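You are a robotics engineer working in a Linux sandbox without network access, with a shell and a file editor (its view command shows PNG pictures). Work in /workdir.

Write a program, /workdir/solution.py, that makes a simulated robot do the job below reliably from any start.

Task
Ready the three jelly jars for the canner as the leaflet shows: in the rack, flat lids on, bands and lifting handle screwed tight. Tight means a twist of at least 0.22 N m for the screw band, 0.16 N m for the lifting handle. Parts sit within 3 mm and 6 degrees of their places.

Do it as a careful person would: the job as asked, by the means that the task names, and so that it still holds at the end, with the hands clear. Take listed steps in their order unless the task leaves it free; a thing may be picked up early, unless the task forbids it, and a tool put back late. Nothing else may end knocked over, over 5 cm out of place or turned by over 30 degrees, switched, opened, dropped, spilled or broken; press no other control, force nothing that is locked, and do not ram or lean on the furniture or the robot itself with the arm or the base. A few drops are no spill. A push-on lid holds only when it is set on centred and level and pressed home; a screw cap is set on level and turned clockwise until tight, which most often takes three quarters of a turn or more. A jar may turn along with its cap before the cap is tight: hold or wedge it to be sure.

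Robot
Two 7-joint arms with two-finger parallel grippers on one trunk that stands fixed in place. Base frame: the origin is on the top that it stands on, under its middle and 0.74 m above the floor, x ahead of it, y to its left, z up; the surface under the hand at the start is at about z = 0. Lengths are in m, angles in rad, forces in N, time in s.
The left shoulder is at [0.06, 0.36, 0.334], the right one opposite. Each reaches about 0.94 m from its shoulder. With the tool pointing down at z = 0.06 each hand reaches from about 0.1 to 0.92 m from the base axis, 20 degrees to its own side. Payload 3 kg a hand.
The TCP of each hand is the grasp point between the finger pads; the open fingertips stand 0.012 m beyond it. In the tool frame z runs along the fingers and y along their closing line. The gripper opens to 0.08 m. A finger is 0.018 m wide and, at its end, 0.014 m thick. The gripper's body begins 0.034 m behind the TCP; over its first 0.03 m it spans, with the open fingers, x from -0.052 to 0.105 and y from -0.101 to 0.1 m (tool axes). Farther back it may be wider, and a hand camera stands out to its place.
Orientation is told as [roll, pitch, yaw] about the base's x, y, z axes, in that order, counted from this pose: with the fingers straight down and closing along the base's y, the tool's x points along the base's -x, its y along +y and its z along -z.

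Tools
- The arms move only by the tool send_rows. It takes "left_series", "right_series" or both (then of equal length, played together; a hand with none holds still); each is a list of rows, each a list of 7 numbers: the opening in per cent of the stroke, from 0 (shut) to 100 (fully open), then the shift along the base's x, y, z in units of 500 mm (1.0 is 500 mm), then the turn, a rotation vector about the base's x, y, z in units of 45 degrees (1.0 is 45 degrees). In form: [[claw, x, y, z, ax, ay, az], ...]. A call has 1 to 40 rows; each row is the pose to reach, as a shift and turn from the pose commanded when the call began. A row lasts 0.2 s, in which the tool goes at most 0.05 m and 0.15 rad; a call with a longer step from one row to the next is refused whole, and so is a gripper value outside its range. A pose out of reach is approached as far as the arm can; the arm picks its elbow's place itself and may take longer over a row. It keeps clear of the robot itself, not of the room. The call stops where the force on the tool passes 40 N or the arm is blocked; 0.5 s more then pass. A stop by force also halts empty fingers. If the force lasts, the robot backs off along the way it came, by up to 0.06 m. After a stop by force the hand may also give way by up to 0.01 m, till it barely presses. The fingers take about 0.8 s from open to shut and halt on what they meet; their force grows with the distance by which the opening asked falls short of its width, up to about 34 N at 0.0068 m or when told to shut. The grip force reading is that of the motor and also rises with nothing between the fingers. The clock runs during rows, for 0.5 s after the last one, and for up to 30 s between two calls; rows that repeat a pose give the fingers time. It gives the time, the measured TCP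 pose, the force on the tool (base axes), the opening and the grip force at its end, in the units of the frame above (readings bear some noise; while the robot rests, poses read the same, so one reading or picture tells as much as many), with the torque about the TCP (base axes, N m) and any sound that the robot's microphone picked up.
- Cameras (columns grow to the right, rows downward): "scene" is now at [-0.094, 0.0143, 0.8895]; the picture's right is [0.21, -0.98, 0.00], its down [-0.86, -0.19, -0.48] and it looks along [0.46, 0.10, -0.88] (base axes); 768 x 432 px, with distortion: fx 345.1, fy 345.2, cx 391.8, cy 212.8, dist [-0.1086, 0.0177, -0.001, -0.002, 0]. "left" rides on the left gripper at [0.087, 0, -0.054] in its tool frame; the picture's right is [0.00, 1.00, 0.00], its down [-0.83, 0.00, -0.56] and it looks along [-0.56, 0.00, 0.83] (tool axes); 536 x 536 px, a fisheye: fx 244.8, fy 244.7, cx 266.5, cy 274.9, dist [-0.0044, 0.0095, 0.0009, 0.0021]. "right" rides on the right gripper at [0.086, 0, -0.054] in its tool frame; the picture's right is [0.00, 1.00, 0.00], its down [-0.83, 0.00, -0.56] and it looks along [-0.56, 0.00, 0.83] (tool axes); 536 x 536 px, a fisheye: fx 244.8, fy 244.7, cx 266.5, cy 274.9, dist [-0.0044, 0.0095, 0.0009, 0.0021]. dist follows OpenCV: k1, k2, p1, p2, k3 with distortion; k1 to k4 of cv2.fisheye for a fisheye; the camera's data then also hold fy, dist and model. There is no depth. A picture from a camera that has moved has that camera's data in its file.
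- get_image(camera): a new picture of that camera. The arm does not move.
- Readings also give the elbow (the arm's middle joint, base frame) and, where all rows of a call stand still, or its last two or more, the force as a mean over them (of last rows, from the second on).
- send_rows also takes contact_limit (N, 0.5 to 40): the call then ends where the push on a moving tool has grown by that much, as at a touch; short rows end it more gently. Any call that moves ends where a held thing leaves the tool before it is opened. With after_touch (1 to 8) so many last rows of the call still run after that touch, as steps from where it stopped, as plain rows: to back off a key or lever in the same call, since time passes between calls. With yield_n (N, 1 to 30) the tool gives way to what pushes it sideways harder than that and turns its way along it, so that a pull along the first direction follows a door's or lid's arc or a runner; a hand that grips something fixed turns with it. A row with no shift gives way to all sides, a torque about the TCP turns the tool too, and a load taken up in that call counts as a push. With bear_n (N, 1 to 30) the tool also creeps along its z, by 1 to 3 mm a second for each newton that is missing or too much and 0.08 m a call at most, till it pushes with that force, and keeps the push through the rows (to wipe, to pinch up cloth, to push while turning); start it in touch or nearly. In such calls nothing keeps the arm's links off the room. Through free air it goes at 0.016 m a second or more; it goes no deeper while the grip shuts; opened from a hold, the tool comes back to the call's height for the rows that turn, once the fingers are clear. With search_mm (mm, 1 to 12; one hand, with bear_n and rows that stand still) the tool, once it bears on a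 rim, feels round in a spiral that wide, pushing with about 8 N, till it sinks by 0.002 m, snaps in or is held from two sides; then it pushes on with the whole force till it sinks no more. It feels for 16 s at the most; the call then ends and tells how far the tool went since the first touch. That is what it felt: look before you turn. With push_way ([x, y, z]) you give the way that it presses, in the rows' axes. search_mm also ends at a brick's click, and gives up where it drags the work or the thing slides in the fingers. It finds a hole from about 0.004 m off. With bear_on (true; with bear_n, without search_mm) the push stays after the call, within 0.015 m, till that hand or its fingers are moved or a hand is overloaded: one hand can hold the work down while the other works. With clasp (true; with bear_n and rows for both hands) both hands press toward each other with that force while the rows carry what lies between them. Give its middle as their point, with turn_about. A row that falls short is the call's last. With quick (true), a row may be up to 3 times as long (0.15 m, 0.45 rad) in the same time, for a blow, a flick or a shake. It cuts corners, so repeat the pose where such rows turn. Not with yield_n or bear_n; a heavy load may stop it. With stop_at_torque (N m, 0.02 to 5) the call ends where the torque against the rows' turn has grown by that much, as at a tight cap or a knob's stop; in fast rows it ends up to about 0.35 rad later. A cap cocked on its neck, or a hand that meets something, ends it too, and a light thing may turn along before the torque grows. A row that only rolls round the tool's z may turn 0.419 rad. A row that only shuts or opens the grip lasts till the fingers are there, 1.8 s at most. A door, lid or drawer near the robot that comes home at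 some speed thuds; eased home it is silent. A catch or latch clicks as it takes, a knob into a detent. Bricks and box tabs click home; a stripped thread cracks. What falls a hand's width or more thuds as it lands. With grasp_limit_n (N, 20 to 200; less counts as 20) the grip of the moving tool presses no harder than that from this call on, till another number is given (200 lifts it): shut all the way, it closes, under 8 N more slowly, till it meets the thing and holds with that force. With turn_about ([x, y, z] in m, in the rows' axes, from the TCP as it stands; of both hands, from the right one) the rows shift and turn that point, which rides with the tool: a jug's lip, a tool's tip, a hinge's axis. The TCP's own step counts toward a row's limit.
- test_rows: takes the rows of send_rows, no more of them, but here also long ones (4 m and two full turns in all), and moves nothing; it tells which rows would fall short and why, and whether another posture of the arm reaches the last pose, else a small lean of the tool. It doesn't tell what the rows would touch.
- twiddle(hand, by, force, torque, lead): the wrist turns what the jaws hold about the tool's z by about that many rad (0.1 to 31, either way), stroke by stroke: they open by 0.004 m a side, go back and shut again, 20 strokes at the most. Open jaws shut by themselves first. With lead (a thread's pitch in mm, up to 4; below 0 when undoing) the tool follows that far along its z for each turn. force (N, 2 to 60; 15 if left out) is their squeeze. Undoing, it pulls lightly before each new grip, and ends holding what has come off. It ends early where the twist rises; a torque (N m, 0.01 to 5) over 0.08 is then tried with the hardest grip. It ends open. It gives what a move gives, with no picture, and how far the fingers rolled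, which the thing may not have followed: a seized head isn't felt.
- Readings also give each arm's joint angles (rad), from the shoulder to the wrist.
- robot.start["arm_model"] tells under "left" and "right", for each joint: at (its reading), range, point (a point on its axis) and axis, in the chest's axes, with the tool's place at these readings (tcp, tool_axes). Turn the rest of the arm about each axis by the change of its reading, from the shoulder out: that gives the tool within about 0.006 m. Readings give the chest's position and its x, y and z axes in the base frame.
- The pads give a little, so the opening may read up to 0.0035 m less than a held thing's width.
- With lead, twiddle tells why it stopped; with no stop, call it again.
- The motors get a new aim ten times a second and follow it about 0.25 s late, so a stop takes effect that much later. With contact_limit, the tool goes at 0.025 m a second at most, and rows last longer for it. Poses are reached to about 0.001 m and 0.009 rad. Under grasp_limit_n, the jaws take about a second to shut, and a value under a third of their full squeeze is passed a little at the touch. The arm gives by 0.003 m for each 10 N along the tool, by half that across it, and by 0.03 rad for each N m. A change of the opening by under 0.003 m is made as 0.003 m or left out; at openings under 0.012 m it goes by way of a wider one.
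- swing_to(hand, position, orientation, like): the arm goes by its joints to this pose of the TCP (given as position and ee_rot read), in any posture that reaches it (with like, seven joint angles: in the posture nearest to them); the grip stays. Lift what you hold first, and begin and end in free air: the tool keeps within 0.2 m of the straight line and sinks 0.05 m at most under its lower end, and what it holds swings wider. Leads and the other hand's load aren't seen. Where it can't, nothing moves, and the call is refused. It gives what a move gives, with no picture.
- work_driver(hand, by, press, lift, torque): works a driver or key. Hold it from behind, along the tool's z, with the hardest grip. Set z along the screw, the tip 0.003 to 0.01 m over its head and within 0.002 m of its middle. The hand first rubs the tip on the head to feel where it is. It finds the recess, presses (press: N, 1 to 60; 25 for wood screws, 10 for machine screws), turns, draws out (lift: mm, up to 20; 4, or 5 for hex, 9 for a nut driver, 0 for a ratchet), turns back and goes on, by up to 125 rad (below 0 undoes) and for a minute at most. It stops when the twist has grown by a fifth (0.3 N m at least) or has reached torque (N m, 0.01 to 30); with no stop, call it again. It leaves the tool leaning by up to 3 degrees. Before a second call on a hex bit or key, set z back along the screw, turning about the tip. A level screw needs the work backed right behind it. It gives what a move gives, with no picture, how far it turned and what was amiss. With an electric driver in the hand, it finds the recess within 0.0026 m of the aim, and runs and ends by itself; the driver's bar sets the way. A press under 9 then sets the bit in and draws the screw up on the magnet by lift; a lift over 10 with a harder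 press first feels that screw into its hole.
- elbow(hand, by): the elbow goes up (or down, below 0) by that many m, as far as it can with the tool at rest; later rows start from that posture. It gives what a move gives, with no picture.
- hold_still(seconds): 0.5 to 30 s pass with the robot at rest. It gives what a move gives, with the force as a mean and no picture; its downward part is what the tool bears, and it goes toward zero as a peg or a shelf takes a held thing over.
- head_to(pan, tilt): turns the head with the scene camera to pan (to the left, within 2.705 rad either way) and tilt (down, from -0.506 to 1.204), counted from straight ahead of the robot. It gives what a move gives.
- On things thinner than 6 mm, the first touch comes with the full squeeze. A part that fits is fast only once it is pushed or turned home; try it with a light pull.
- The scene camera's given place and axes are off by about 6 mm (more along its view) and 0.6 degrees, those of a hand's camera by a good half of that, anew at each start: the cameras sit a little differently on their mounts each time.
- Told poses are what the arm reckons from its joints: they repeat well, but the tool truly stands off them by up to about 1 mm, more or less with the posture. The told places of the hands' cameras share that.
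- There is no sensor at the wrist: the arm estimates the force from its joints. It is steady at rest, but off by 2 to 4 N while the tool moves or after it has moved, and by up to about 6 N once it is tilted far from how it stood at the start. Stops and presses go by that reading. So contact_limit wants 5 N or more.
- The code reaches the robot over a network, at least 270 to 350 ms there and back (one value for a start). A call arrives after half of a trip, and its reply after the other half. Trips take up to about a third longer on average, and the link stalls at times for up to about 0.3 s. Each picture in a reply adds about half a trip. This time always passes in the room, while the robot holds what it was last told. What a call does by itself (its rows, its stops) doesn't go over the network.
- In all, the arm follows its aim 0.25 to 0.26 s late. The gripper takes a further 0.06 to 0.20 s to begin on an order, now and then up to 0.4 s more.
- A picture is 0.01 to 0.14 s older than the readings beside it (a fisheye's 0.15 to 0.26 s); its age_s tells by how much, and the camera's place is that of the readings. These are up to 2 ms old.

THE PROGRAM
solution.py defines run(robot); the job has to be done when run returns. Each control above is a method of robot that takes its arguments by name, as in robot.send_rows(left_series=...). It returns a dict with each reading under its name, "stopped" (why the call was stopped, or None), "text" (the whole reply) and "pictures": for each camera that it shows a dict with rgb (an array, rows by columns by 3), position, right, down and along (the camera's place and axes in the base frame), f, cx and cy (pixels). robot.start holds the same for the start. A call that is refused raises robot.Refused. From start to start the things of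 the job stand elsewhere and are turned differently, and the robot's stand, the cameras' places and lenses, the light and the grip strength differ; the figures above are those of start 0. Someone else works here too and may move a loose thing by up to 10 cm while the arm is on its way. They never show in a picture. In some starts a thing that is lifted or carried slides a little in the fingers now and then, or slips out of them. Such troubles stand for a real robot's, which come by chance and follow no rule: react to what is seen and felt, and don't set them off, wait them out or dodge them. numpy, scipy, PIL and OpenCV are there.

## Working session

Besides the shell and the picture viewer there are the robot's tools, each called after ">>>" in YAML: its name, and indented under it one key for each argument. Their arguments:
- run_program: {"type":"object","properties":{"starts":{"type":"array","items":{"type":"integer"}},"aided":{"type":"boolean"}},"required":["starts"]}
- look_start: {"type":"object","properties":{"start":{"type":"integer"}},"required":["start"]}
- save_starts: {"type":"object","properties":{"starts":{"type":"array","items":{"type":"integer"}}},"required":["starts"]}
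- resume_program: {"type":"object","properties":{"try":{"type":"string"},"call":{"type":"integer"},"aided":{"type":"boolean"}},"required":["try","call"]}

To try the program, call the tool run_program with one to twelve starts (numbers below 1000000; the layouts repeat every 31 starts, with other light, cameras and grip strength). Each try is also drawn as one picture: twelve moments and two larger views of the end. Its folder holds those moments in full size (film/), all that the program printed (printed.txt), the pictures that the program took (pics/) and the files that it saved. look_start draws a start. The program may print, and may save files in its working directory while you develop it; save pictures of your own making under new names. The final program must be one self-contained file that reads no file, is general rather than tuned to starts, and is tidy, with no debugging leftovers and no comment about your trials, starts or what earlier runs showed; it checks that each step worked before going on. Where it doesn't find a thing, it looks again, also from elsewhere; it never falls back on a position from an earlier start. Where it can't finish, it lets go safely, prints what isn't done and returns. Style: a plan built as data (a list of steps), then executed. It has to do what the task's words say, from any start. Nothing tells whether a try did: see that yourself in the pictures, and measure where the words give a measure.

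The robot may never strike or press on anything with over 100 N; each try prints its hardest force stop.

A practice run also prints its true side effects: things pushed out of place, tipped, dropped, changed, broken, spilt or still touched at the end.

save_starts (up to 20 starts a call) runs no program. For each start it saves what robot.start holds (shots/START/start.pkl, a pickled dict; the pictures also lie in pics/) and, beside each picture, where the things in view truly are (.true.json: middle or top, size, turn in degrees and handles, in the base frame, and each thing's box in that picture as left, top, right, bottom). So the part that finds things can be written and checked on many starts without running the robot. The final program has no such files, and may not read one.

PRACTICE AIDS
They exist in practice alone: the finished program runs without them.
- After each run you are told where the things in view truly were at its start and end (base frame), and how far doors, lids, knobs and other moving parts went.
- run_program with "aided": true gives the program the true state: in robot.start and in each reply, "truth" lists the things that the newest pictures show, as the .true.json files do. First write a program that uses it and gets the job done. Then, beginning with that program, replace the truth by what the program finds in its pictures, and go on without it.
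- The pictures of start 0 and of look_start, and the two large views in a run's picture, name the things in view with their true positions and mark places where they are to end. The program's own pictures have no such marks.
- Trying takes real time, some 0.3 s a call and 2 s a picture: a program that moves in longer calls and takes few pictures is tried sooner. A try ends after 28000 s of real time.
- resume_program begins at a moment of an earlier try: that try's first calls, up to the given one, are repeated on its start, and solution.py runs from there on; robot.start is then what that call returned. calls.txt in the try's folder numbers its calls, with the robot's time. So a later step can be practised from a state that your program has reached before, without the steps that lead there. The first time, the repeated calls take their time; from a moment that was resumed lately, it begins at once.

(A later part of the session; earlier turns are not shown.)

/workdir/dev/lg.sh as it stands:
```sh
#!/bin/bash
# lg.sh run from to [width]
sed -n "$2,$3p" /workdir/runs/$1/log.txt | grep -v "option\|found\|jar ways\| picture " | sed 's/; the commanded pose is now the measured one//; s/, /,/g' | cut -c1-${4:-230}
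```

```bash
cd /workdir; cut -c1-200 runs/010_start0/log.txt | head -44; cut -c1-220 runs/009_start0/log.txt; head -12 runs/011_start0/log.txt | cut -c1-200
```

```text
move right 320.9 [0.4007, 0.0958, 0.0859] [-0.124, -0.075, 1.031] F [-0.3, 0.7, 0.3] T [0.02, -0.13, -0.28] w 0.0721 0.0 
move right 322.7 [0.4082, 0.0938, 0.0684] [-0.002, 0.002, 0.522] F [-0.5, 0.9, 1.2] T [0.15, -0.03, -0.12] w 0.0721 0.0 
move right 324.0 [0.4082, 0.0939, 0.0685] [-0.002, 0.001, 0.524] F [-0.6, 0.9, 1.1] T [0.15, -0.03, -0.12] w 0.0721 0.0 
rows right 326.0 [0.4081, 0.0941, 0.0685] [-0.005, 0.002, 0.524] F [-1.0, 0.5, 3.7] T [0.05, -0.09, -0.12] w 0.0549 34.0 
move right 327.6 [0.4075, 0.0933, 0.1674] [-0.004, 0.004, 0.524] F [-0.3, 0.0, -2.0] T [-0.04, -0.08, -0.01] w 0.0549 34.3 
move right 329.6 [0.3599, 0.0003, 0.3005] [0.002, -0.002, 0.522] F [-0.6, -0.6, -1.0] T [0.18, -0.09, -0.07] w 0.0549 33.6 
   T rack [0.356, 0.095, 0.013] y-90 t0 | jar [0.36, 0.001, 0.267] y156 t1 | lid [0.36, 0.001, 0.298] y160 t1 | band [0.36, 0.001, 0.294] y-43 t1
swing left 334.2 [0.3599, 0.1201, 0.2496] [-2.901, -1.571, 1.333] F [2.0, 0.9, -0.6] T [0.38, -0.2, -0.27] w 0.0679 0.0 
[0.246, -0.105, -0.124, 2.864, 1.682, 1.513, -2.763]
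move left 335.8 [0.3602, 0.0021, 0.2503] [-3.009, -1.571, 1.438] F [1.4, -0.5, -1.0] T [0.23, -0.31, -0.43] w 0.0801 0.0 
rows left 337.9 [0.3601, 0.002, 0.2503] [2.911, -1.571, 1.799] F [1.9, -0.3, -1.0] T [-0.05, -0.48, -0.74] w 0.0528 33.8 
   T rack [0.356, 0.095, 0.013] y-90 t0 | jar [0.36, 0.001, 0.267] y156 t0 | lid [0.36, 0.001, 0.297] y160 t0 | band [0.36, 0.001, 0.294] y-44 t0
rows right 339.6 [0.3602, 0.0003, 0.3006] [0.005, -0.001, 0.566] F [-0.6, 0.0, 0.6] T [-0.03, -0.13, -0.26] w 0.0546 33.1 
      L [0.27, -0.31, -0.24] [-2.765, -1.571, 1.201]
   T rack [0.356, 0.095, 0.013] y-90 t0 | jar [0.36, 0.001, 0.266] y156 t0 | lid [0.36, 0.001, 0.297] y161 t0 | band [0.36, 0.001, 0.294] y-43 t0
rows right 341.3 [0.3602, 0.0005, 0.3005] [0.005, -0.002, 0.609] F [-0.4, 0.4, 1.2] T [-0.25, -0.26, -0.48] w 0.0546 32.2 
      L [0.41, -0.23, 0.16] [3.11, -1.571, 1.615]
   T rack [0.356, 0.095, 0.013] y-90 t0 | jar [0.36, 0.001, 0.266] y157 t0 | lid [0.36, 0.001, 0.297] y161 t0 | band [0.36, 0.001, 0.294] y-43 t0
rows right 343.0 [0.3602, 0.0006, 0.3004] [0.004, -0.005, 0.646] F [-0.8, 0.1, 1.5] T [0.05, -0.02, -0.77] w 0.0546 32.4 
      L [0.21, -0.36, 0.44] [3.002, -1.571, 1.733]
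   T rack [0.356, 0.095, 0.013] y-90 t0 | jar [0.361, 0.001, 0.266] y157 t0 | lid [0.36, 0.001, 0.297] y162 t0 | band [0.361, 0.001, 0.294] y-42 t0
rows right 345.0 [0.3605, 0.001, 0.301] [0.003, -0.005, 0.703] F [-1.6, -0.4, 0.4] T [0.09, -0.1, -0.8] w 0.0546 32.7 
      L [0.18, -0.33, 0.5] [-2.825, -1.571, 1.279]
   T rack [0.356, 0.095, 0.013] y-90 t0 | jar [0.361, 0.001, 0.266] y157 t0 | lid [0.36, 0.001, 0.297] y162 t0 | band [0.361, 0.001, 0.294] y-41 t0
rows right 346.7 [0.3606, 0.0011, 0.3009] [0.005, -0.004, 0.756] F [-1.6, -0.2, 1.3] T [0.31, -0.1, -0.78] w 0.0549 33.9 
      L [0.11, -0.44, 0.42] [-2.654, -1.571, 1.103]
   T rack [0.356, 0.095, 0.013] y-90 t0 | jar [0.361, 0.001, 0.266] y157 t0 | lid [0.36, 0.001, 0.297] y162 t0 | band [0.361, 0.001, 0.294] y-41 t0
rows right 348.4 [0.3603, 0.0008, 0.3009] [0.005, -0.004, 0.81] F [-1.3, 0.0, 1.9] T [0.13, -0.22, -0.72] w 0.0553 34.0 
      L [0.25, -0.37, 0.38] [-2.981, -1.571, 1.429]
   T rack [0.356, 0.095, 0.013] y-90 t0 | jar [0.361, 0.001, 0.266] y157 t0 | lid [0.36, 0.001, 0.297] y162 t0 | band [0.361, 0.001, 0.294] y-41 t0
rows right 350.1 [0.3597, 0.0007, 0.3009] [0.004, -0.003, 0.787] F [-0.1, -0.9, 1.2] T [0.09, -0.23, 0.3] w 0.0553 34.0 
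      L [0.37, -0.38, -0.61] [2.901, -1.571, 1.801]
   T rack [0.356, 0.095, 0.013] y-90 t0 | jar [0.36, 0.001, 0.266] y155 t0 | lid [0.36, 0.001, 0.297] y160 t0 | band [0.36, 0.001, 0.294] y-43 t0
rows right 351.8 [0.3598, 0.0005, 0.3009] [0.004, -0.004, 0.74] F [-1.8, -0.8, 1.4] T [0.27, -0.1, 0.29] w 0.0549 33.9 
      L [0.31, -0.4, -0.62] [3.117, -1.571, 1.583]
   T rack [0.356, 0.095, 0.013] y-90 t0 | jar [0.36, 0.001, 0.266] y155 t0 | lid [0.36, 0.001, 0.297] y160 t0 | band [0.36, 0.001, 0.294] y-43 t0
rows right 353.6 [0.3597, 0.0004, 0.301] [0.003, -0.004, 0.689] F [-1.3, -0.8, 0.9] T [0.3, -0.07, 0.15] w 0.0546 33.4 
      L [0.27, -0.43, -0.48] [-3.093, -1.571, 1.513]
   T rack [0.356, 0.095, 0.013] y-90 t0 | jar [0.36, 0.001, 0.266] y156 t0 | lid [0.36, 0.001, 0.297] y161 t0 | band [0.36, 0.001, 0.294] y-42 t0
rows right 355.3 [0.36, 0.0006, 0.301] [0.004, -0.004, 0.648] F [-2.2, -1.4, 1.2] T [0.34, 0.03, 0.28] w 0.0546 32.3 
      L [0.31, -0.3, -0.72] [-2.696, -1.571, 1.11]
   T rack [0.356, 0.095, 0.013] y-90 t0 | jar [0.36, 0.001, 0.266] y155 t0 | lid [0.36, 0.001, 0.297] y160 t0 | band [0.361, 0.001, 0.294] y-43 t0
rows right 357.0 [0.3605, 0.0008, 0.3009] [0.005, -0.003, 0.602] F [-2.2, -0.4, 1.0] T [0.25, -0.04, 0.67] w 0.0546 32.2 
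      L [0.22, -0.28, -0.95] [-2.339, -1.571, 0.74]
rows right 276.2 [0.4098, 0.0945, 0.0666] [0.014, 0.005, -1.126] F [-1.3, -0.8, 2.3] T [0.27, -0.23, -0.13] w 0.0717 0.3 
move right 277.5 [0.408, 0.0937, 0.0849] [-0.003, 0.001, -1.131] F [-0.3, -0.2, 0.8] T [0.15, -0.02, -0.04] w 0.0717 0.0 
move right 282.7 [0.4086, 0.0949, 0.0696] [0.002, 0.002, 1.747] F [-0.2, 0.1, 1.3] T [0.16, -0.05, 0.06] w 0.0717 0.0 
move right 283.9 [0.4083, 0.0949, 0.0685] [0.002, 0.002, 1.745] F [-0.2, 0.2, 1.2] T [0.1, 0.08, 0.06] w 0.0717 0.0 
rows right 285.6 [0.4083, 0.095, 0.0686] [0.002, 0.002, 1.745] F [-0.2, 0.2, 1.2] T [0.11, 0.08, 0.04] w 0.0549 33.7 
rows right 288.0 [0.4091, 0.0961, 0.0678] [-0.002, -0.007, 1.74] F [-3.7, -3.4, 20.1] T [0.0, -0.07, -0.07] w 0.0546 33.3 
   T rack [0.356, 0.095, 0.013] y-90 t0 | jar [0.409, 0.096, 0.034] y-166 t0 | lid [0.409, 0.097, 0.065] y-161 t0 | band [0.409, 0.096, 0.061] y-5 t0
tilt 1
rows right 289.9 [0.4088, 0.0962, 0.0675] [-0.016, -0.003, 1.74] F [-0.3, -2.4, 19.9] T [-0.25, 0.4, 0.04] w 0.0546 34.0 
rows right 291.4 [0.4085, 0.0965, 0.0672] [-0.016, 0.0, 1.687] F [-1.5, -3.9, 20.7] T [-0.2, 0.28, 0.18] w 0.0546 33.7 
rows right 292.8 [0.4082, 0.0964, 0.0673] [-0.021, -0.003, 1.628] F [-0.4, -1.8, 20.7] T [0.05, 0.32, 0.0] w 0.0546 33.1 
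   T rack [0.356, 0.095, 0.013] y-90 t0 | jar [0.409, 0.096, 0.034] y-171 t0 | lid [0.408, 0.097, 0.065] y-167 t0 | band [0.408, 0.097, 0.062] y-11 t0
tilt 2
rows right 294.7 [0.4072, 0.0966, 0.0677] [-0.037, 0.0, 1.625] F [-1.4, -2.2, 19.5] T [0.02, 0.41, -0.12] w 0.0546 32.9 
rows right 296.2 [0.4067, 0.0969, 0.0679] [-0.042, -0.004, 1.569] F [-1.1, -2.8, 20.1] T [0.07, 0.43, 0.11] w 0.0546 33.0 
rows right 297.6 [0.4071, 0.0964, 0.0677] [-0.035, -0.007, 1.504] F [-1.1, -1.9, 18.4] T [-0.09, 0.35, -0.01] w 0.0546 33.8 
   T rack [0.356, 0.095, 0.013] y-90 t0 | jar [0.408, 0.096, 0.034] y-178 t1 | lid [0.407, 0.097, 0.065] y-174 t1 | band [0.407, 0.097, 0.062] y-18 t1
tilt 3
rows right 299.5 [0.4054, 0.0967, 0.0683] [-0.063, -0.01, 1.503] F [-0.7, -1.8, 19.0] T [0.05, 0.46, -0.01] w 0.0546 33.0 
rows right 300.9 [0.4056, 0.0969, 0.0682] [-0.057, -0.009, 1.445] F [-1.7, -3.5, 19.2] T [0.25, 0.3, 0.06] w 0.0546 33.6 
rows right 302.4 [0.4063, 0.0965, 0.0671] [-0.061, -0.016, 1.388] F [1.0, -1.9, 17.9] T [0.22, 0.25, 0.04] w 0.0546 33.5 
   T rack [0.356, 0.095, 0.013] y-90 t0 | jar [0.407, 0.096, 0.034] y176 t1 | lid [0.406, 0.097, 0.065] y-180 t1 | band [0.407, 0.096, 0.062] y-23 t1
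tilt 4
rows right 304.4 [0.4054, 0.0969, 0.0669] [-0.08, -0.023, 1.384] F [0.2, -2.5, 20.8] T [0.21, 0.42, -0.09] w 0.0546 33.6 
rows right 305.8 [0.406, 0.0965, 0.0665] [-0.093, -0.024, 1.33] F [3.9, -1.8, 17.6] T [0.19, -0.14, -0.01] w 0.0549 33.5 
rows right 307.2 [0.4066, 0.0963, 0.0656] [-0.091, -0.031, 1.264] F [1.8, -4.3, 20.8] T [0.09, -0.05, 0.08] w 0.0549 34.1 
   T rack [0.356, 0.095, 0.013] y-90 t0 | jar [0.407, 0.095, 0.034] y170 t1 | lid [0.406, 0.096, 0.065] y175 t1 | band [0.407, 0.095, 0.062] y-29 t1
tilt 5
rows right 309.1 [0.4058, 0.0962, 0.066] [-0.11, -0.044, 1.26] F [4.5, -1.6, 20.4] T [0.16, -0.15, -0.02] w 0.0549 34.5 
rows right 310.6 [0.4059, 0.0964, 0.0658] [-0.114, -0.045, 1.206] F [5.3, -2.0, 19.7] T [0.02, -0.2, 0.04] w 0.0549 33.6 
rows right 312.0 [0.4061, 0.0966, 0.0657] [-0.108, -0.051, 1.149] F [4.8, -2.3, 20.2] T [0.12, -0.06, 0.2] w 0.0549 34.0 
   T rack [0.356, 0.095, 0.013] y-90 t0 | jar [0.407, 0.096, 0.034] y163 t1 | lid [0.406, 0.096, 0.065] y168 t1 | band [0.406, 0.096, 0.062] y-36 t1
tilt 6
rows right 313.9 [0.4048, 0.0968, 0.0662] [-0.131, -0.063, 1.147] F [4.8, -0.8, 20.4] T [0.05, -0.03, 0.07] w 0.0549 33.9 
rows right 315.3 [0.405, 0.0966, 0.0661] [-0.131, -0.072, 1.091] F [5.6, -1.6, 22.5] T [-0.05, 0.11, 0.0] w 0.0549 34.1 
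rows right 316.7 [0.4056, 0.0963, 0.066] [-0.126, -0.077, 1.032] F [6.2, -2.4, 22.2] T [0.0, 0.04, -0.08] w 0.0549 33.9 
   T rack [0.356, 0.095, 0.013] y-90 t0 | jar [0.406, 0.095, 0.035] y156 t2 | lid [0.405, 0.096, 0.066] y161 t2 | band [0.405, 0.096, 0.062] y-43 t2
rows right 319.1 [0.4053, 0.0964, 0.066] [-0.124, -0.075, 1.03] F [-0.4, -0.1, 1.1] T [0.15, -0.06, -0.14] w 0.0721 0.0 
   T rack [0.356, 0.095, 0.013] y-90 t0 | jar [0.408, 0.094, 0.034] y156 t0 | lid [0.408, 0.095, 0.065] y161 t0 | band [0.408, 0.094, 0.062] y-43 t0
0 {'bear_n': 4} [0.4088, 0.0943, 0.0673] 0.468 [1.1, 1.5, 3.5] 0.01 jar y-95 band y86 z0.062 rel 181 
0.15 {'bear_n': 4} [0.4085, 0.0944, 0.0673] 0.318 [1.2, -0.1, 4.2] -0.13 jar y-99 band y77 z0.062 rel 176 
0.15 {'bear_n': 4} [0.4085, 0.0946, 0.0673] 0.168 [0.3, -0.1, 4.6] -0.06 jar y-107 band y68 z0.062 rel 175 
0.15 {'bear_n': 4} [0.4086, 0.0944, 0.0672] 0.021 [-0.8, -0.9, 3.7] 0.1 jar y-115 band y60 z0.062 rel 175 
0 {'bear_n': 30} [0.4094, 0.095, 0.0667] 0.023 [-4.3, -7.1, 29.8] 0.1 jar y-114 band y60 z0.062 rel 174 
-0.2 {'bear_n': 30} [0.4103, 0.0954, 0.0668] 0.215 [-3.0, -5.7, 32.6] -0.32 jar y-113 band y71 z0.062 rel 184 
0 {'bear_n': 7} [0.4086, 0.0947, 0.0671] 0.218 [1.0, 1.5, 7.2] -0.15 jar y-112 band y71 z0.062 rel 183 
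0.15 {'bear_n': 7} [0.4087, 0.0944, 0.067] 0.07 [1.5, 0.2, 6.6] -0.03 jar y-114 band y63 z0.062 rel 177 
0.15 {'bear_n': 7} [0.409, 0.0948, 0.067] -0.079 [-1.2, -0.5, 6.5] -0.06 jar y-116 band y54 z0.062 rel 170 
0.15 {'bear_n': 7} [0.4089, 0.0942, 0.0669] -0.232 [-1.7, -1.0, 8.0] -0.12 jar y-124 band y45 z0.062 rel 169 
0 {'bear_n': 30} [0.4098, 0.0943, 0.0667] -0.234 [-5.6, -5.1, 30.5] -0.17 jar y-124 band y45 z0.062 rel 169 
-0.2 {'bear_n': 30} [0.4103, 0.0948, 0.0669] -0.035 [-3.0, -4.3, 29.8] -0.12 jar y-123 band y56 z0.062 rel 179 
```

```bash
cd /workdir; dev/lg.sh 020_start24 445 570 250
```

```text
  #169 l 322.4 [0.4039,-0.1077,0.1439] [-0.002,0.0,0.654] F [-1.5,0.8,1.7] Tz 0.02 w 0.0695 q7 1.658 
     placed? band off [ 1.9 -0.3] moved [ 1.9 -0.3] score 0.74 tipped 0.78 tilt 1.5
       ERR band [1.4 1.  0. ] tilt 0.0 true 0 [0.404,-0.109,0.068] -42.0
  #171 l 324.3 [0.4053,-0.108,0.1037] [0.0,-0.002,0.654] F [1.5,0.2,-0.2] Tz -0.02 w 0.0695 q7 1.674 
  #172 l 326.6 [0.4052,-0.1078,0.0746] [0.0,-0.002,0.654] F [1.2,0.2,1.0] Tz 0.18 w 0.0695 q7 1.684 
  #173 l 328.5 [0.4052,-0.1077,0.0746] [-0.002,-0.002,0.654] F [1.1,0.4,1.1] Tz 0.18 w 0.0546 q7 1.684 
  #174 l 330.4 [0.4057,-0.1086,0.0743] [-0.002,-0.002,0.654] F [-3.1,8.3,24.0] Tz 0.18 w 0.0546 q7 1.686 
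  #175 l 336.4 [0.4049,-0.1092,0.0695] [0.002,0.005,1.904] F [-3.9,8.6,26.5] Tz -0.09 w 0.0546 q7 -2.822 
     turned 4.51 [('band',[0.405,-0.111,0.064],30.0,0),('jar',[0.405,-0.11,0.034],-144.0,0),('rack',[0.352,-0.108,0.013],-92.0,0)]
  #176 l 337.8 [0.4054,-0.1093,0.0691] [0.0,0.007,1.38] F [-0.6,3.3,24.4] Tz 0.1 w 0.0546 q7 -3.321 
     turned 5.01 [('band',[0.405,-0.111,0.063],0.0,0),('jar',[0.405,-0.111,0.034],-144.0,0),('rack',[0.352,-0.108,0.013],-93.0,0)]
  #177 l 339.8 [0.4054,-0.1094,0.069] [0.0,0.009,1.38] F [2.3,-0.4,-0.9] Tz 0.06 w 0.0706 q7 -3.323 
  #178 l 341.0 [0.4057,-0.1076,0.0747] [0.0,0.0,1.381] F [1.1,-0.5,-1.3] Tz 0.06 w 0.0706 q7 -3.327 
  #179 l 344.6 [0.4048,-0.1084,0.0743] [-0.002,0.002,0.208] F [1.8,1.3,0.5] Tz 0.11 w 0.0706 q7 1.26 
  #180 l 345.9 [0.4058,-0.1086,0.0705] [0.0,0.002,0.197] F [0.6,1.4,-0.2] Tz 0.02 w 0.0706 q7 1.253 
  #181 l 348.0 [0.406,-0.1086,0.0706] [0.009,-0.002,0.197] F [1.4,-0.5,-0.4] Tz -0.06 w 0.0546 q7 1.26 
  #182 l 349.8 [0.4072,-0.1108,0.0696] [0.002,-0.005,0.199] F [-1.2,4.8,24.7] Tz -0.05 w 0.0546 q7 1.262 
  #183 l 351.3 [0.407,-0.1119,0.0693] [0.0,-0.005,-0.295] F [-1.8,2.0,23.0] Tz -0.01 w 0.0546 q7 0.833 
     turned 5.44 [('band',[0.405,-0.111,0.063],-28.0,0),('jar',[0.405,-0.111,0.034],-144.0,0),('rack',[0.352,-0.108,0.013],-93.0,0)]
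  #184 l 361.7 [0.4041,-0.1111,0.0672] [0.004,0.002,-3.021] F [-4.4,1.9,23.1] Tz 0.16 w 0.0546 q7 -1.576 
     turned 7.84 [('band',[0.406,-0.111,0.061],176.0,0),('jar',[0.406,-0.111,0.034],175.0,0),('rack',[0.353,-0.108,0.013],-93.0,0)]
  #185 l 368.5 [0.4066,-0.1105,0.0667] [0.005,0.005,1.494] F [-0.3,5.2,25.5] Tz 0.14 w 0.0546 q7 -3.227 
     turned 9.50 [('band',[0.406,-0.113,0.061],75.0,0),('jar',[0.406,-0.113,0.034],74.0,0),('rack',[0.354,-0.108,0.013],-93.0,0)]
  #186 l 370.9 [0.4063,-0.1105,0.0669] [0.007,0.005,1.493] F [1.1,0.8,-0.9] Tz 0.02 w 0.0695 q7 -3.231 
  #187 l 372.1 [0.4055,-0.1085,0.072] [0.005,-0.004,1.49] F [1.1,0.1,-1.5] Tz -0.11 w 0.0695 q7 -3.232 
  #188 l 375.7 [0.4059,-0.1087,0.0719] [0.007,-0.002,0.22] F [1.9,-0.1,-1.3] Tz 0.03 w 0.0695 q7 1.246 
  #189 l 377.0 [0.4061,-0.111,0.0681] [-0.002,0.004,0.213] F [0.4,0.3,-0.3] Tz 0.07 w 0.0695 q7 1.236 
  #190 l 379.1 [0.4061,-0.1109,0.0682] [-0.002,0.002,0.213] F [0.3,0.3,-0.2] Tz 0.06 w 0.055 q7 1.236 
  #191 l 381.0 [0.4077,-0.1123,0.0671] [-0.004,-0.002,0.215] F [-1.7,6.5,24.4] Tz 0.07 w 0.055 q7 1.239 
  #192 l 393.0 [0.406,-0.113,0.0668] [0.002,0.002,-2.512] F [-4.0,1.4,25.0] Tz 0.18 w 0.055 q7 -1.138 
     turned 11.87 [('band',[0.407,-0.112,0.061],-81.0,0),('jar',[0.407,-0.112,0.034],-81.0,0),('rack',[0.354,-0.109,0.013],-94.0,0)]
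  #193 l 397.5 [0.4061,-0.1119,0.0672] [0.0,0.01,2.735] F [1.9,1.9,1.9] Tz 0.01 w 0.055 q7 -2.068 ['stops so far: 1,the hardest at 40 N','stopped in row 17 (left hand): the force on the tool passed its limit at 40 N (the readings are from after the s
     turned 12.80 [('band',[0.407,-0.113,0.062],-140.0,0),('jar',[0.407,-0.112,0.034],-140.0,0),('rack',[0.354,-0.109,0.013],-94.0,0)]
  #194 l 399.4 [0.4062,-0.1123,0.067] [-0.002,0.016,2.737] F [-2.7,10.3,25.0] Tz 0.1 w 0.055 q7 -2.061 ['stops so far: 1,the hardest at 40 N']
  #195 l 400.9 [0.4067,-0.1125,0.0671] [0.0,0.014,2.698] F [0.2,-0.4,1.2] Tz 0.07 w 0.055 q7 -2.1 ['stops so far: 2,the hardest at 40 N','stopped in row 3 (left hand): the force on the tool passed its limit at 40 N (the readings are from after the st
     turned 12.84 [('band',[0.408,-0.113,0.062],-143.0,0),('jar',[0.408,-0.113,0.034],-142.0,0),('rack',[0.355,-0.109,0.013],-94.0,0)]
  #196 l 402.3 [0.4067,-0.1125,0.067] [0.0,0.014,2.698] F [1.0,-0.8,0.0] Tz 0.04 w 0.0701 q7 -2.1 ['stops so far: 2,the hardest at 40 N']
  #197 l 403.5 [0.4071,-0.1125,0.0827] [0.0,0.014,2.698] F [2.3,0.0,-0.9] Tz -0.11 w 0.0701 q7 -2.117 ['stops so far: 2,the hardest at 40 N']
  #198 l 405.1 [0.4068,-0.1129,0.143] [0.0,0.014,2.698] F [1.7,-1.0,-0.2] Tz 0.24 w 0.0701 q7 -2.185 ['stops so far: 2,the hardest at 40 N']
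     placed? band off [ 1.7 -4.9] moved [ 0.3846 -0.4037] score 0.64 tipped 0.67 tilt 1.8
       ERR band [-0.9  0.1  0. ] tilt 0.0 true 0 [0.408,-0.113,0.062] -143.0
STEP screw band onto jar 2
PLAN band [ 0.4656 -0.427   0.0195] tilt 0 1
route left [0.44 0.24 0.34] [-0.35 -0.56  0.59  2.51  0.33  1.14 -1.54] None
route left [0.44 0.24 0.34] [-0.22 -0.52  0.48  2.51  0.26  1.11  0.09] 2
  #200 l 410.5 [0.2619,-0.0938,0.2951] [0.124,0.447,-2.311] F [0.4,1.9,-1.4] Tz 0.02 w 0.0701 q7 -0.822 ['stops so far: 2,the hardest at 40 N']
  #201 l 413.0 [0.4403,0.2404,0.3402] [0.0,0.0,0.002] F [0.6,-0.1,-0.7] Tz -0.12 w 0.0701 q7 0.091 ['stops so far: 2,the hardest at 40 N']
  #202 r 415.2 [0.4394,-0.5597,0.34] [-0.003,-0.002,0.002] F [-0.3,-0.5,-1.1] Tz 0.12 w 0.0764 q7 -0.494 ['stops so far: 2,the hardest at 40 N']
route right [ 0.4656 -0.427   0.0985] [-0.26  0.11  0.09  2.69 -0.03  0.34 -0.14] 1
  #203 r 417.2 [0.4653,-0.4269,0.0987] [-0.002,0.002,-0.002] F [0.1,-0.3,-2.0] Tz 0.09 w 0.0764 q7 -0.138 ['stops so far: 2,the hardest at 40 N']
     near band [ 0.7034 -0.8001] [ 0.3451 -0.4228  0.    ] [ 0.3573 -0.3742] 0.84
       ERR band [ 1.3 -0.8 -0.5] tilt 0.0 true 0 [0.465,-0.427,0.02] -113.0
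  #205 r 419.1 [0.4669,-0.4282,0.0837] [0.002,0.002,-0.003] F [0.8,-1.2,-2.3] Tz 0.09 w 0.0764 q7 -0.136 ['stops so far: 2,the hardest at 40 N']
  #206 r 422.6 [0.4655,-0.4271,0.0284] [0.0,-0.004,0.004] F [1.6,1.0,-1.2] Tz 0.08 w 0.0764 q7 -0.106 ['stops so far: 2,the hardest at 40 N']
  #207 r 424.7 [0.4655,-0.4272,0.0284] [0.0,-0.004,0.004] F [1.6,1.0,-1.2] Tz 0.09 w 0.0552 q7 -0.106 ['stops so far: 2,the hardest at 40 N']
     hold (-0.7 0.0 8.9 p-0.2 r0.0) sighted (2.0 0.1 5.7 p-0.6 r-0.4) 0.75
       ERR band by touch [-1.3 -0.2  0.5] tilt 0.0 true 0 [0.465,-0.427,0.02] -113.0
  #209 r 427.0 [0.4659,-0.4273,0.1011] [0.0,-0.004,0.004] F [0.4,-0.4,-3.2] Tz 0.04 w 0.0552 q7 -0.15 ['stops so far: 2,the hardest at 40 N']
route right [ 0.3243 -0.0597  0.1369] [ 0.78 -0.04  0.07  2.73  0.    0.45  0.32] 1
  #210 r 429.7 [0.3241,-0.06,0.1372] [0.002,-0.005,0.526] F [0.5,-1.0,-2.8] Tz 0.06 w 0.0552 q7 0.316 ['stops so far: 2,the hardest at 40 N']
     grip band was (2.0 0.1 5.7 p-0.6 r-0.4) 0.61 now (1.9 -0.1 5.7 p-0.5 r0.3) 0.62
       ERR band by touch [-0.9 -0.   0.7] tilt 0.1 true 0 [0.324,-0.06,0.129] -83.0
     stack 1 lid [ 7.9 -1.4] 0.9563
       ERR lid [0.9 0.3 0. ] tilt 0.0 true 0 [0.332,-0.061,0.065] 179.0
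  #212 r 432.1 [0.3324,-0.0612,0.0914] [0.002,-0.007,0.523] F [1.3,-0.5,-1.4] Tz 0.08 w 0.0552 q7 0.339 ['stops so far: 2,the hardest at 40 N']
  #213 r 433.3 [0.3324,-0.0609,0.0927] [-0.005,0.0,0.526] F [1.1,-0.1,-2.1] Tz 0.12 w 0.0552 q7 0.349 ['stops so far: 2,the hardest at 40 N']
       ERR band over its place [ 1.1  0.4 -0.2] tilt 0.4 true 0 [0.332,-0.061,0.084] -83.0
  #214 r 436.9 [0.3325,-0.0611,0.0769] [-0.005,-0.002,0.526] F [-2.2,-3.9,8.4] Tz 0.04 w 0.0552 q7 0.367 ['stops so far: 2,the hardest at 40 N']
     high 0.0
  #215 r 438.8 [0.3324,-0.0611,0.0769] [-0.005,0.0,0.526] F [-0.2,-1.0,0.0] Tz 0.05 w 0.0693 q7 0.365 ['stops so far: 2,the hardest at 40 N']
  #216 r 440.4 [0.3323,-0.0608,0.114] [-0.005,-0.002,0.526] F [1.1,-1.3,-1.3] Tz -0.02 w 0.0693 q7 0.33 ['stops so far: 2,the hardest at 40 N']
  #217 r 441.7 [0.3322,-0.0607,0.1343] [-0.005,-0.002,0.526] F [0.0,-0.6,-2.0] Tz -0.01 w 0.0693 q7 0.314 ['stops so far: 2,the hardest at 40 N']
     placed? band off [0.4013 0.0099] moved [0.0902 0.0805] score 0.62 tipped 0.68 tilt 1.8
       ERR band [1.3 0.3 0. ] tilt 0.0 true 0 [0.332,-0.061,0.068] -83.0
STEP screw band of jar 2 tight
route right [ 0.44 -0.56  0.34] [-0.51 -0.36  0.03  2.43  0.01  1.07 -0.49] 1
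  #219 r 445.5 [0.4394,-0.56,0.3403] [-0.002,0.0,-0.002] F [-0.3,0.1,-2.1] Tz 0.02 w 0.0693 q7 -0.49 ['stops so far: 2,the hardest at 40 N']
route left [ 0.3333 -0.0607  0.144 ] [ 0.96  0.18  0.03  2.39 -0.01  0.57  1.66] 2
  #220 l 448.3 [0.2283,-0.1316,0.3516] [-0.211,-0.009,-0.007] F [0.5,1.4,-0.9] Tz -0.11 w 0.0701 q7 1.058 ['stops so far: 2,the hardest at 40 N']
  #221 l 450.2 [0.3333,-0.0611,0.1441] [0.002,0.0,0.66] F [1.5,1.0,1.4] Tz 0.15 w 0.0701 q7 1.665 ['stops so far: 2,the hardest at 40 N']
     placed? band off [-0.6248  0.1451] moved [-0.6248  0.1451] score 0.51 tipped 0.59 tilt 2.3
       ERR band [0.6 0.5 0. ] tilt 0.0 true 0 [0.332,-0.061,0.068] -83.0
  #223 l 452.1 [0.3324,-0.0604,0.1041] [0.0,-0.002,0.658] F [2.6,0.3,-0.9] Tz -0.01 w 0.0701 q7 1.674 ['stops so far: 2,the hardest at 40 N']
  #224 l 454.5 [0.3325,-0.0603,0.0741] [0.0,-0.002,0.658] F [1.8,0.4,0.2] Tz -0.01 w 0.0701 q7 1.681 ['stops so far: 2,the hardest at 40 N']
  #225 l 456.6 [0.3326,-0.0603,0.0743] [0.0,0.002,0.658] F [1.6,0.7,-0.3] Tz 0.03 w 0.0546 q7 1.676 ['stops so far: 2,the hardest at 40 N']
  #226 l 458.5 [0.3338,-0.0622,0.0736] [-0.003,0.002,0.658] F [-2.5,2.9,24.6] Tz 0.06 w 0.0546 q7 1.676 ['stops so far: 2,the hardest at 40 N']
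  #227 l 464.5 [0.3329,-0.062,0.0694] [0.0,0.011,1.92] F [-0.1,0.1,22.6] Tz 0.03 w 0.0546 q7 -2.717 ['stops so far: 2,the hardest at 40 N']
     turned 4.39 [('band',[0.333,-0.063,0.064],-11.0,0),('jar',[0.333,-0.063,0.034],163.0,0),('rack',[0.355,-0.109,0.013],-94.0,0)]
  #228 l 466.1 [0.3333,-0.062,0.0689] [-0.002,0.007,1.285] F [-0.4,3.1,26.4] Tz -0.01 w 0.0546 q7 -3.309 ['stops so far: 2,the hardest at 40 N']
     turned 4.98 [('band',[0.333,-0.063,0.063],-48.0,0),('jar',[0.333,-0.063,0.034],163.0,0),('rack',[0.355,-0.109,0.013],-94.0,0)]
  #229 l 468.1 [0.3333,-0.0622,0.0688] [0.0,0.005,1.285] F [1.6,1.7,-0.5] Tz 0.11 w 0.0695 q7 -3.307 ['stops so far: 2,the hardest at 40 N']
  #230 l 469.5 [0.3323,-0.0613,0.0724] [-0.002,0.005,1.285] F [1.0,1.1,-1.4] Tz -0.09 w 0.0695 q7 -3.311 ['the left upper arm leant on something,up to 34 N','stops so far: 3,the hardest at 40 N','stopped in row 2 (left hand): the arm was blocked (upp
  #231 l 473.1 [0.3333,-0.0605,0.0722] [0.002,0.009,0.1] F [1.0,0.0,-1.0] Tz 0.09 w 0.0695 q7 1.183 ['the left upper arm leant on something,up to 7 N','stops so far: 3,the hardest at 40 N']
  #232 l 474.3 [0.3324,-0.0624,0.0693] [0.0,0.0,0.091] F [1.7,0.4,0.8] Tz 0.16 w 0.0695 q7 1.194 ['stops so far: 3,the hardest at 40 N']
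  #233 l 476.0 [0.3324,-0.0624,0.0694] [-0.002,0.0,0.091] F [1.6,0.5,0.9] Tz 0.16 w 0.0546 q7 1.194 ['stops so far: 3,the hardest at 40 N']
  #234 l 477.8 [0.333,-0.063,0.0691] [0.0,-0.003,0.092] F [-1.2,7.4,24.8] Tz 0.18 w 0.0546 q7 1.204 ['stops so far: 3,the hardest at 40 N']
  #235 l 479.2 [0.333,-0.0629,0.0687] [0.0,-0.007,-0.424] F [-4.5,6.7,24.6] Tz 0.07 w 0.0546 q7 0.757 ['stops so far: 3,the hardest at 40 N']
     turned 5.43 [('band',[0.333,-0.063,0.063],-78.0,0),('jar',[0.333,-0.063,0.034],163.0,0),('rack',[0.355,-0.109,0.013],-94.0,0)]
  #236 l 482.6 [0.3326,-0.0634,0.0681] [0.002,-0.008,-1.175] F [0.3,1.6,-0.2] Tz 0.16 w 0.0546 q7 0.108 ['stops so far: 4,the hardest at 40 N','stopped in row 13 (left hand): the force on the tool passed its limit at 40 N (the readings are from after
     turned 6.08 [('band',[0.333,-0.064,0.063],-121.0,0),('jar',[0.333,-0.064,0.034],163.0,0),('rack',[0.355,-0.109,0.013],-94.0,0)]
  #237 l 484.1 [0.3326,-0.0638,0.0681] [0.003,-0.011,-1.178] F [0.7,-0.2,1.1] Tz 0.02 w 0.0546 q7 0.108 ['stops so far: 5,the hardest at 40 N','stopped in row 4 (left hand): the force on the tool passed its limit at 40 N (the readings are from after 
  #238 l 487.1 [0.3334,-0.0642,0.068] [0.001,-0.014,-1.391] F [0.8,1.1,-0.3] Tz 0.05 w 0.0546 q7 -0.08 ['stops so far: 6,the hardest at 40 N','stopped in row 11 (left hand): the force on the tool passed its limit at 40 N (the readings are from after 
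     turned 6.27 [('band',[0.334,-0.065,0.062],-134.0,0),('jar',[0.334,-0.065,0.034],161.0,0),('rack',[0.356,-0.111,0.013],-95.0,0)]
  #239 l 488.5 [0.3333,-0.0642,0.068] [0.003,-0.014,-1.391] F [1.0,0.4,-1.7] Tz 0.01 w 0.0695 q7 -0.08 ['stops so far: 6,the hardest at 40 N']
  #240 l 489.8 [0.3331,-0.0641,0.0836] [0.002,-0.014,-1.389] F [2.0,0.4,-0.2] Tz 0.06 w 0.0695 q7 -0.108 ['stops so far: 6,the hardest at 40 N']
  #241 l 491.4 [0.3334,-0.0645,0.1433] [0.002,-0.014,-1.391] F [-0.1,0.9,-0.4] Tz -0.02 w 0.0695 q7 -0.23 ['stops so far: 6,the hardest at 40 N']
     placed? band off [ 1.6 -3.7] moved [0.8315 0.0044] score 0.63 tipped 0.73 tilt 2.4
       ERR band [ 1.2 -1.2  0. ] tilt 0.0 true 0 [0.333,-0.063,0.062] -134.0
STEP screw band onto jar 3
PLAN band [ 0.2452 -0.4448  0.0134] tilt 15 2
```

```bash
cd /workdir; head -3 runs/011_start0/calls.txt | cut -c1-200; wc -l runs/0{08,09,10,11,12}_start0/calls.txt; cut -c1-170 runs/008_start0/log.txt | tail -42; tail -45 runs/010_start0/solution.py
```

```text
1 1.6 s send_rows
2 3.9 s send_rows
3 5.5 s send_rows
  188 runs/008_start0/calls.txt
  221 runs/009_start0/calls.txt
  292 runs/010_start0/calls.txt
  219 runs/011_start0/calls.txt
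  197 runs/012_start0/calls.txt
 1117 total
   T rack [0.355, 0.092, 0.013] y-90 t0 | jar [0.408, 0.094, 0.034] y-95 t0 | lid [0.408, 0.094, 0.065] y-91 t0 | band [0.408, 0.094, 0.063] y-168 t0
rows right 221.7 [0.4083, 0.0933, 0.0687] [0.002, -0.009, -0.586] F [-6.7, -3.9, 30.6] T [-0.29, -0.02, -0.1] w 0.0542 33.8 
   T rack [0.355, 0.092, 0.013] y-90 t0 | jar [0.408, 0.094, 0.034] y-95 t0 | lid [0.408, 0.094, 0.065] y-91 t0 | band [0.408, 0.094, 0.063] y-180 t0
rows right 224.0 [0.4083, 0.0934, 0.0686] [0.0, -0.008, -0.787] F [-5.1, -5.3, 29.6] T [-0.02, -0.03, 0.08] w 0.0542 33.7 
   T rack [0.355, 0.092, 0.013] y-90 t0 | jar [0.408, 0.094, 0.034] y-95 t0 | lid [0.408, 0.094, 0.065] y-91 t0 | band [0.408, 0.094, 0.063] y169 t0
rows right 226.3 [0.4085, 0.0933, 0.0684] [0.0, -0.009, -0.986] F [-5.8, -5.0, 30.1] T [0.03, 0.38, 0.03] w 0.0542 33.9 
   T rack [0.355, 0.092, 0.013] y-90 t0 | jar [0.408, 0.094, 0.034] y-95 t0 | lid [0.409, 0.094, 0.065] y-91 t0 | band [0.408, 0.094, 0.063] y158 t0
rows right 228.7 [0.4084, 0.0933, 0.0682] [0.0, -0.009, -1.187] F [-5.3, -5.0, 29.3] T [-0.12, -0.08, -0.06] w 0.0542 34.2 
   T rack [0.355, 0.093, 0.013] y-89 t0 | jar [0.408, 0.094, 0.034] y-96 t0 | lid [0.409, 0.094, 0.065] y-91 t0 | band [0.408, 0.094, 0.063] y146 t0
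rows right 231.0 [0.4084, 0.0933, 0.0681] [0.0, -0.009, -1.386] F [-6.5, -4.3, 30.1] T [-0.12, 0.19, -0.05] w 0.0542 33.3 
   T rack [0.355, 0.093, 0.013] y-89 t0 | jar [0.408, 0.094, 0.034] y-96 t0 | lid [0.409, 0.094, 0.065] y-91 t0 | band [0.408, 0.094, 0.062] y135 t0
rows right 233.4 [0.4084, 0.0934, 0.0679] [0.0, -0.007, -1.59] F [-6.2, -4.5, 30.4] T [-0.09, 0.03, -0.03] w 0.0542 34.2 
   T rack [0.355, 0.093, 0.013] y-89 t0 | jar [0.408, 0.094, 0.034] y-96 t0 | lid [0.409, 0.094, 0.065] y-91 t0 | band [0.408, 0.094, 0.062] y123 t0
rows right 235.8 [0.4082, 0.0935, 0.0678] [0.0, -0.007, -1.789] F [-6.2, -4.5, 29.7] T [-0.24, 0.02, 0.01] w 0.0542 33.5 
   T rack [0.355, 0.093, 0.013] y-89 t0 | jar [0.408, 0.094, 0.034] y-96 t0 | lid [0.409, 0.094, 0.065] y-91 t0 | band [0.408, 0.094, 0.062] y112 t0
rows right 238.2 [0.4082, 0.0937, 0.0678] [0.002, -0.005, -1.789] F [-0.9, -0.2, 0.3] T [0.0, -0.13, -0.06] w 0.0724 0.2 
move right 239.5 [0.4071, 0.0923, 0.076] [0.0, -0.005, -1.789] F [-0.2, -0.7, 0.3] T [0.17, 0.05, -0.27] w 0.0724 0.1 
move right 244.5 [0.4078, 0.0942, 0.0711] [0.004, -0.003, 0.876] F [0.5, -0.7, 0.4] T [0.2, 0.06, -0.08] w 0.0724 0.1 
move right 245.8 [0.4082, 0.0934, 0.071] [-0.002, 0.0, 0.868] F [-0.2, -0.6, 0.6] T [0.06, 0.06, -0.13] w 0.0724 0.1 
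rows right 247.7 [0.4081, 0.0935, 0.0711] [-0.002, 0.0, 0.868] F [-0.3, -0.5, 0.7] T [0.07, 0.07, -0.15] w 0.0549 33.7 
rows right 250.1 [0.4094, 0.0957, 0.0671] [0.01, -0.009, 0.867] F [-3.9, -3.3, 30.3] T [0.16, 0.2, -0.12] w 0.0546 33.2 
   T rack [0.355, 0.093, 0.013] y-89 t0 | jar [0.408, 0.095, 0.034] y-95 t0 | lid [0.408, 0.094, 0.065] y-90 t0 | band [0.408, 0.095, 0.062] y109 t0
rows right 252.4 [0.4097, 0.0956, 0.067] [0.01, -0.009, 0.668] F [-3.5, -4.5, 30.4] T [0.27, 0.26, -0.07] w 0.0546 33.5 
   T rack [0.356, 0.093, 0.013] y-89 t0 | jar [0.408, 0.095, 0.034] y-95 t0 | lid [0.408, 0.094, 0.065] y-90 t0 | band [0.408, 0.095, 0.062] y98 t0
rows right 254.7 [0.41, 0.0957, 0.0669] [0.012, -0.007, 0.47] F [-3.9, -3.8, 29.6] T [0.32, 0.21, 0.18] w 0.0546 32.9 
   T rack [0.356, 0.093, 0.013] y-89 t0 | jar [0.408, 0.095, 0.034] y-95 t0 | lid [0.408, 0.095, 0.065] y-90 t0 | band [0.408, 0.095, 0.062] y86 t0
rows right 257.0 [0.4103, 0.0956, 0.0668] [0.012, -0.003, 0.272] F [-2.4, -6.3, 30.1] T [0.4, -0.01, -0.13] w 0.0546 32.7 
   T rack [0.356, 0.093, 0.013] y-89 t0 | jar [0.408, 0.095, 0.034] y-95 t1 | lid [0.408, 0.095, 0.065] y-90 t1 | band [0.408, 0.095, 0.062] y74 t1
rows right 259.4 [0.4097, 0.0953, 0.0666] [0.014, 0.0, 0.08] F [-4.1, -8.2, 30.6] T [0.48, 0.08, 0.12] w 0.0546 32.3 
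   T rack [0.356, 0.093, 0.013] y-89 t0 | jar [0.408, 0.095, 0.034] y-99 t1 | lid [0.408, 0.095, 0.065] y-94 t1 | band [0.408, 0.095, 0.062] y63 t1
rows right 261.7 [0.4105, 0.0949, 0.0664] [0.016, 0.002, -0.124] F [-3.7, -7.4, 29.0] T [0.18, -0.24, 0.09] w 0.0546 32.8 
   T rack [0.356, 0.093, 0.013] y-89 t0 | jar [0.408, 0.095, 0.034] y-110 t1 | lid [0.408, 0.095, 0.065] y-105 t1 | band [0.408, 0.095, 0.062] y52 t1
rows right 264.1 [0.4097, 0.0945, 0.0664] [0.014, -0.003, -0.321] F [-4.4, -6.6, 28.8] T [0.22, -0.15, 0.11] w 0.0546 32.8 
   T rack [0.356, 0.094, 0.013] y-89 t0 | jar [0.408, 0.095, 0.034] y-121 t0 | lid [0.407, 0.095, 0.065] y-116 t0 | band [0.408, 0.095, 0.062] y40 t0
rows right 266.4 [0.4102, 0.0943, 0.0664] [0.012, 0.002, -0.527] F [-4.8, -7.5, 30.9] T [0.3, -0.15, 0.12] w 0.0546 33.2 
   T rack [0.356, 0.094, 0.013] y-90 t0 | jar [0.408, 0.095, 0.034] y-133 t1 | lid [0.408, 0.096, 0.065] y-128 t1 | band [0.408, 0.096, 0.062] y28 t1
rows right 268.7 [0.4098, 0.0943, 0.0664] [0.012, 0.0, -0.728] F [-3.9, -7.1, 27.0] T [0.18, -0.17, 0.16] w 0.0546 32.4 
   T rack [0.356, 0.094, 0.013] y-90 t0 | jar [0.408, 0.096, 0.034] y-144 t1 | lid [0.408, 0.096, 0.065] y-139 t1 | band [0.408, 0.096, 0.062] y17 t1
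rows right 271.0 [0.4095, 0.0941, 0.0664] [0.014, 0.002, -0.923] F [-6.2, -8.1, 31.6] T [0.31, -0.56, 0.09] w 0.0546 33.2 
   T rack [0.356, 0.094, 0.013] y-90 t0 | jar [0.408, 0.096, 0.034] y-155 t1 | lid [0.408, 0.096, 0.065] y-151 t1 | band [0.408, 0.096, 0.062] y6 t1
rows right 273.4 [0.41, 0.0942, 0.0664] [0.012, 0.005, -1.124] F [-4.6, -7.3, 27.2] T [0.36, -0.46, 0.2] w 0.0546 33.0 
   T rack [0.356, 0.095, 0.013] y-90 t0 | jar [0.409, 0.096, 0.034] y-166 t1 | lid [0.409, 0.096, 0.065] y-162 t1 | band [0.409, 0.096, 0.062] y-6 t1
import sys; sys.path.insert(0,'/workdir/dev')
from xlib import *
def run(robot):
    quiet()
    x=X(robot); x.g['right']=90
    c=[0.408,0.094]
    def turn(a,n,g,**kw):
        z=pose(x.r,'right')[1][:,2]
        x.rows('right',[[g,0,0,0,*(z*a*(i+1)/n/(np.pi/4))] for i in range(n)],**kw)
    x.rel('right',[0,0,0.03]); 
    x.move('right',[*c,0.068],ori(30)); x.move('right',[*c,0.068],ori(30)); x.grip('right',0)
    x.rel('right',[0,0,0.1]); c=[0.36,0.0]; x.move('right',[*c,0.3],ori(30)); x.pic('right'); near(x,c)
    RL=np.array([[0,0,-1],[1,0,0],[0,-1,0]],float).T
    e=Rot.from_matrix(RL@R0.T).as_euler('xyz')
    x.r=robot.swing_to(hand='left',position=[0.36,0.12,0.25],orientation=[float(v) for v in e]); x.log('swing','left'); print(x.r['left_joint angles'])
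    x.move('left',[0.36,0.002,0.25],RL,g=100); x.grip('left',0); x.pic('left'); near(x,c)
    for i in range(16):
        turn(-0.05 if i<6 else 0.05,2,0)
        print('      L',x.r['left_ft_torque'],x.r['left_ee_rot']); x.pic('left'); near(x,c)
    for i in range(14):
        turn(0.05,2,0)
        print('      L',x.r['left_ft_torque'],x.r['left_ee_rot']); x.pic('left'); near(x,c)
```

```bash
cd /workdir; tail -22 runs/011_start0/solution.py; cat dev/xlib.py; grep -n "" runs/011_start0/calls.txt | sed -n '1,3p;150,175p' | cut -c1-150
```

```text
import sys; sys.path.insert(0,'/workdir/dev')
from xlib import *
def run(robot):
    quiet()
    x=X(robot); x.g['right']=0; x.log=lambda *a:None
    c=[0.408,0.095]
    def turn(a,n,g,**kw):
        z=pose(x.r,'right')[1][:,2]
        x.rows('right',[[g,0,0,0,*(z*a*(i+1)/n/(np.pi/4))] for i in range(n)],**kw)
        r=x.r; print(a,kw,r['right_position'],r['right_ee_rot'][2],r['right_force'],r['right_ft_torque'][2],relyaw(x,c),[l[:110] for l in r['text'].split('\n') if not l.startswith(('left','right','chest','head','clock'))] or '')
    for N in (4,7,10,13,16,20,25,30):
        turn(0,6,0,bear_n=N)
        for k in range(3): turn(0.15,3,0,bear_n=N)
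        turn(0,6,0,bear_n=30)
        turn(-0.2,4,0,bear_n=30)
import numpy as np, os, sys, time, pickle
from scipy.spatial.transform import Rotation as Rot
R0=np.diag([-1.,1,-1])
def pose(r,h):
    return np.array(r[h+'_position']), Rot.from_euler('xyz',r[h+'_ee_rot']).as_matrix()@R0
def ori(yaw=0,pitch=0,roll=0):
    return Rot.from_euler('ZYX',[yaw,pitch,roll],degrees=True).as_matrix()@R0
class X:
    def __init__(s,robot):
        s.robot=robot; s.r=robot.start; s.g={'left':100,'right':100}; s.n=0
        if 'left_position' not in s.r: s.r=robot.hold_still(seconds=0.5)
    def log(s,tag,h):
        r=s.r
        print(tag,h,r['clock'],r[h+'_position'],r[h+'_ee_rot'],'F',r[h+'_force'],'T',r[h+'_ft_torque'],'w',r[h+'_grip_width'],r[h+'_grip_force'],[l[:110] for l in r['text'].split('\n') if not l.startswith(('left','right','chest','head','clock'))] or '')
    def move(s,h,p,R=None,g=None,v=0.045,hold=1,**kw):
        p0,Rc=pose(s.r,h)
        if R is None: R=Rc
        if g is not None: s.g[h]=g
        d=np.array(p)-p0; w=Rot.from_matrix(R@Rc.T).as_rotvec()
        n=max(1,int(np.ceil(max(np.linalg.norm(d)/v,np.linalg.norm(w)/0.14))))
        n=min(n,39)
        rows=[[s.g[h],*(d*k/n/0.5),*(w*k/n/(np.pi/4))] for k in range(1,n+1)]
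        rows+=[rows[-1]]*hold
        s.r=s.robot.send_rows(**{h+'_series':[[float(x) for x in r] for r in rows]},**kw)
        s.log('move',h)
    def rows(s,h,rows,**kw):
        s.r=s.robot.send_rows(**{h+'_series':[[float(x) for x in r] for r in rows]},**kw); s.log('rows',h)
    def rel(s,h,d,**kw): s.move(h,pose(s.r,h)[0]+d,**kw)
    def grip(s,h,g,**kw):
        s.g[h]=g; s.rows(h,[[g,0,0,0,0,0,0]]*2,**kw)
    def pic(s,c):
        r=s.robot.get_image(camera=c); s.truth=r.get('truth'); return r
    def show(s,*names):
        for t in s.truth or []:
            if any(n in t['name'] for n in names): print('   T',t['name'],t['centre'],t['yaw'],t['tilt'],{k:v for k,v in t.items() if k not in('name','centre','yaw','tilt','size','foot_top_z','box')} or '')
def quiet():
    sys.stdout=open('log.txt','w',buffering=1)

def near(x,c,r=0.03):
    print('   T',' | '.join('%s %s y%d t%d'%(t['name'].split()[-1],t['centre'],t['yaw'],t['tilt']) for t in x.truth if 'yaw' in t and (np.hypot(t['centre'][0]-c[0],t['centre'][1]-c[1])<r or 'rack' in t['name'])))
def relyaw(x,c,a='band',b='jar',r=0.03):
    T=x.r.get('truth') or []
    f=lambda n:[t for t in T if t['name'].split()[-1]==n and np.hypot(t['centre'][0]-c[0],t['centre'][1]-c[1])<r]
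    A,B=f(a),f(b)
    if not A or not B: return 'none'
    return '%s y%d %s y%d z%.3f rel %d'%(b,B[0]['yaw'],a,A[0]['yaw'],A[0]['centre'][2],(A[0]['yaw']-B[0]['yaw'])%360)
1:1 1.6 s send_rows
2:2 3.9 s send_rows
3:3 5.5 s send_rows
150:150 224.0 s send_rows
151:151 224.3 s get_image
152:152 226.3 s send_rows
153:153 226.7 s get_image
154:154 228.7 s send_rows
155:155 229.0 s get_image
156:156 231.0 s send_rows
157:157 231.4 s get_image
158:158 233.4 s send_rows
159:159 233.8 s get_image
160:160 235.8 s send_rows
161:161 236.2 s get_image
162:162 238.2 s send_rows
163:163 239.5 s send_rows
164:164 244.5 s send_rows
165:165 245.8 s send_rows
166:166 247.7 s send_rows
167:167 250.1 s send_rows
168:168 250.4 s get_image
169:169 252.4 s send_rows
170:170 252.7 s get_image
171:171 254.7 s send_rows
172:172 256.7 s send_rows
173:173 258.2 s send_rows
174:174 259.6 s send_rows
175:175 261.2 s send_rows
```

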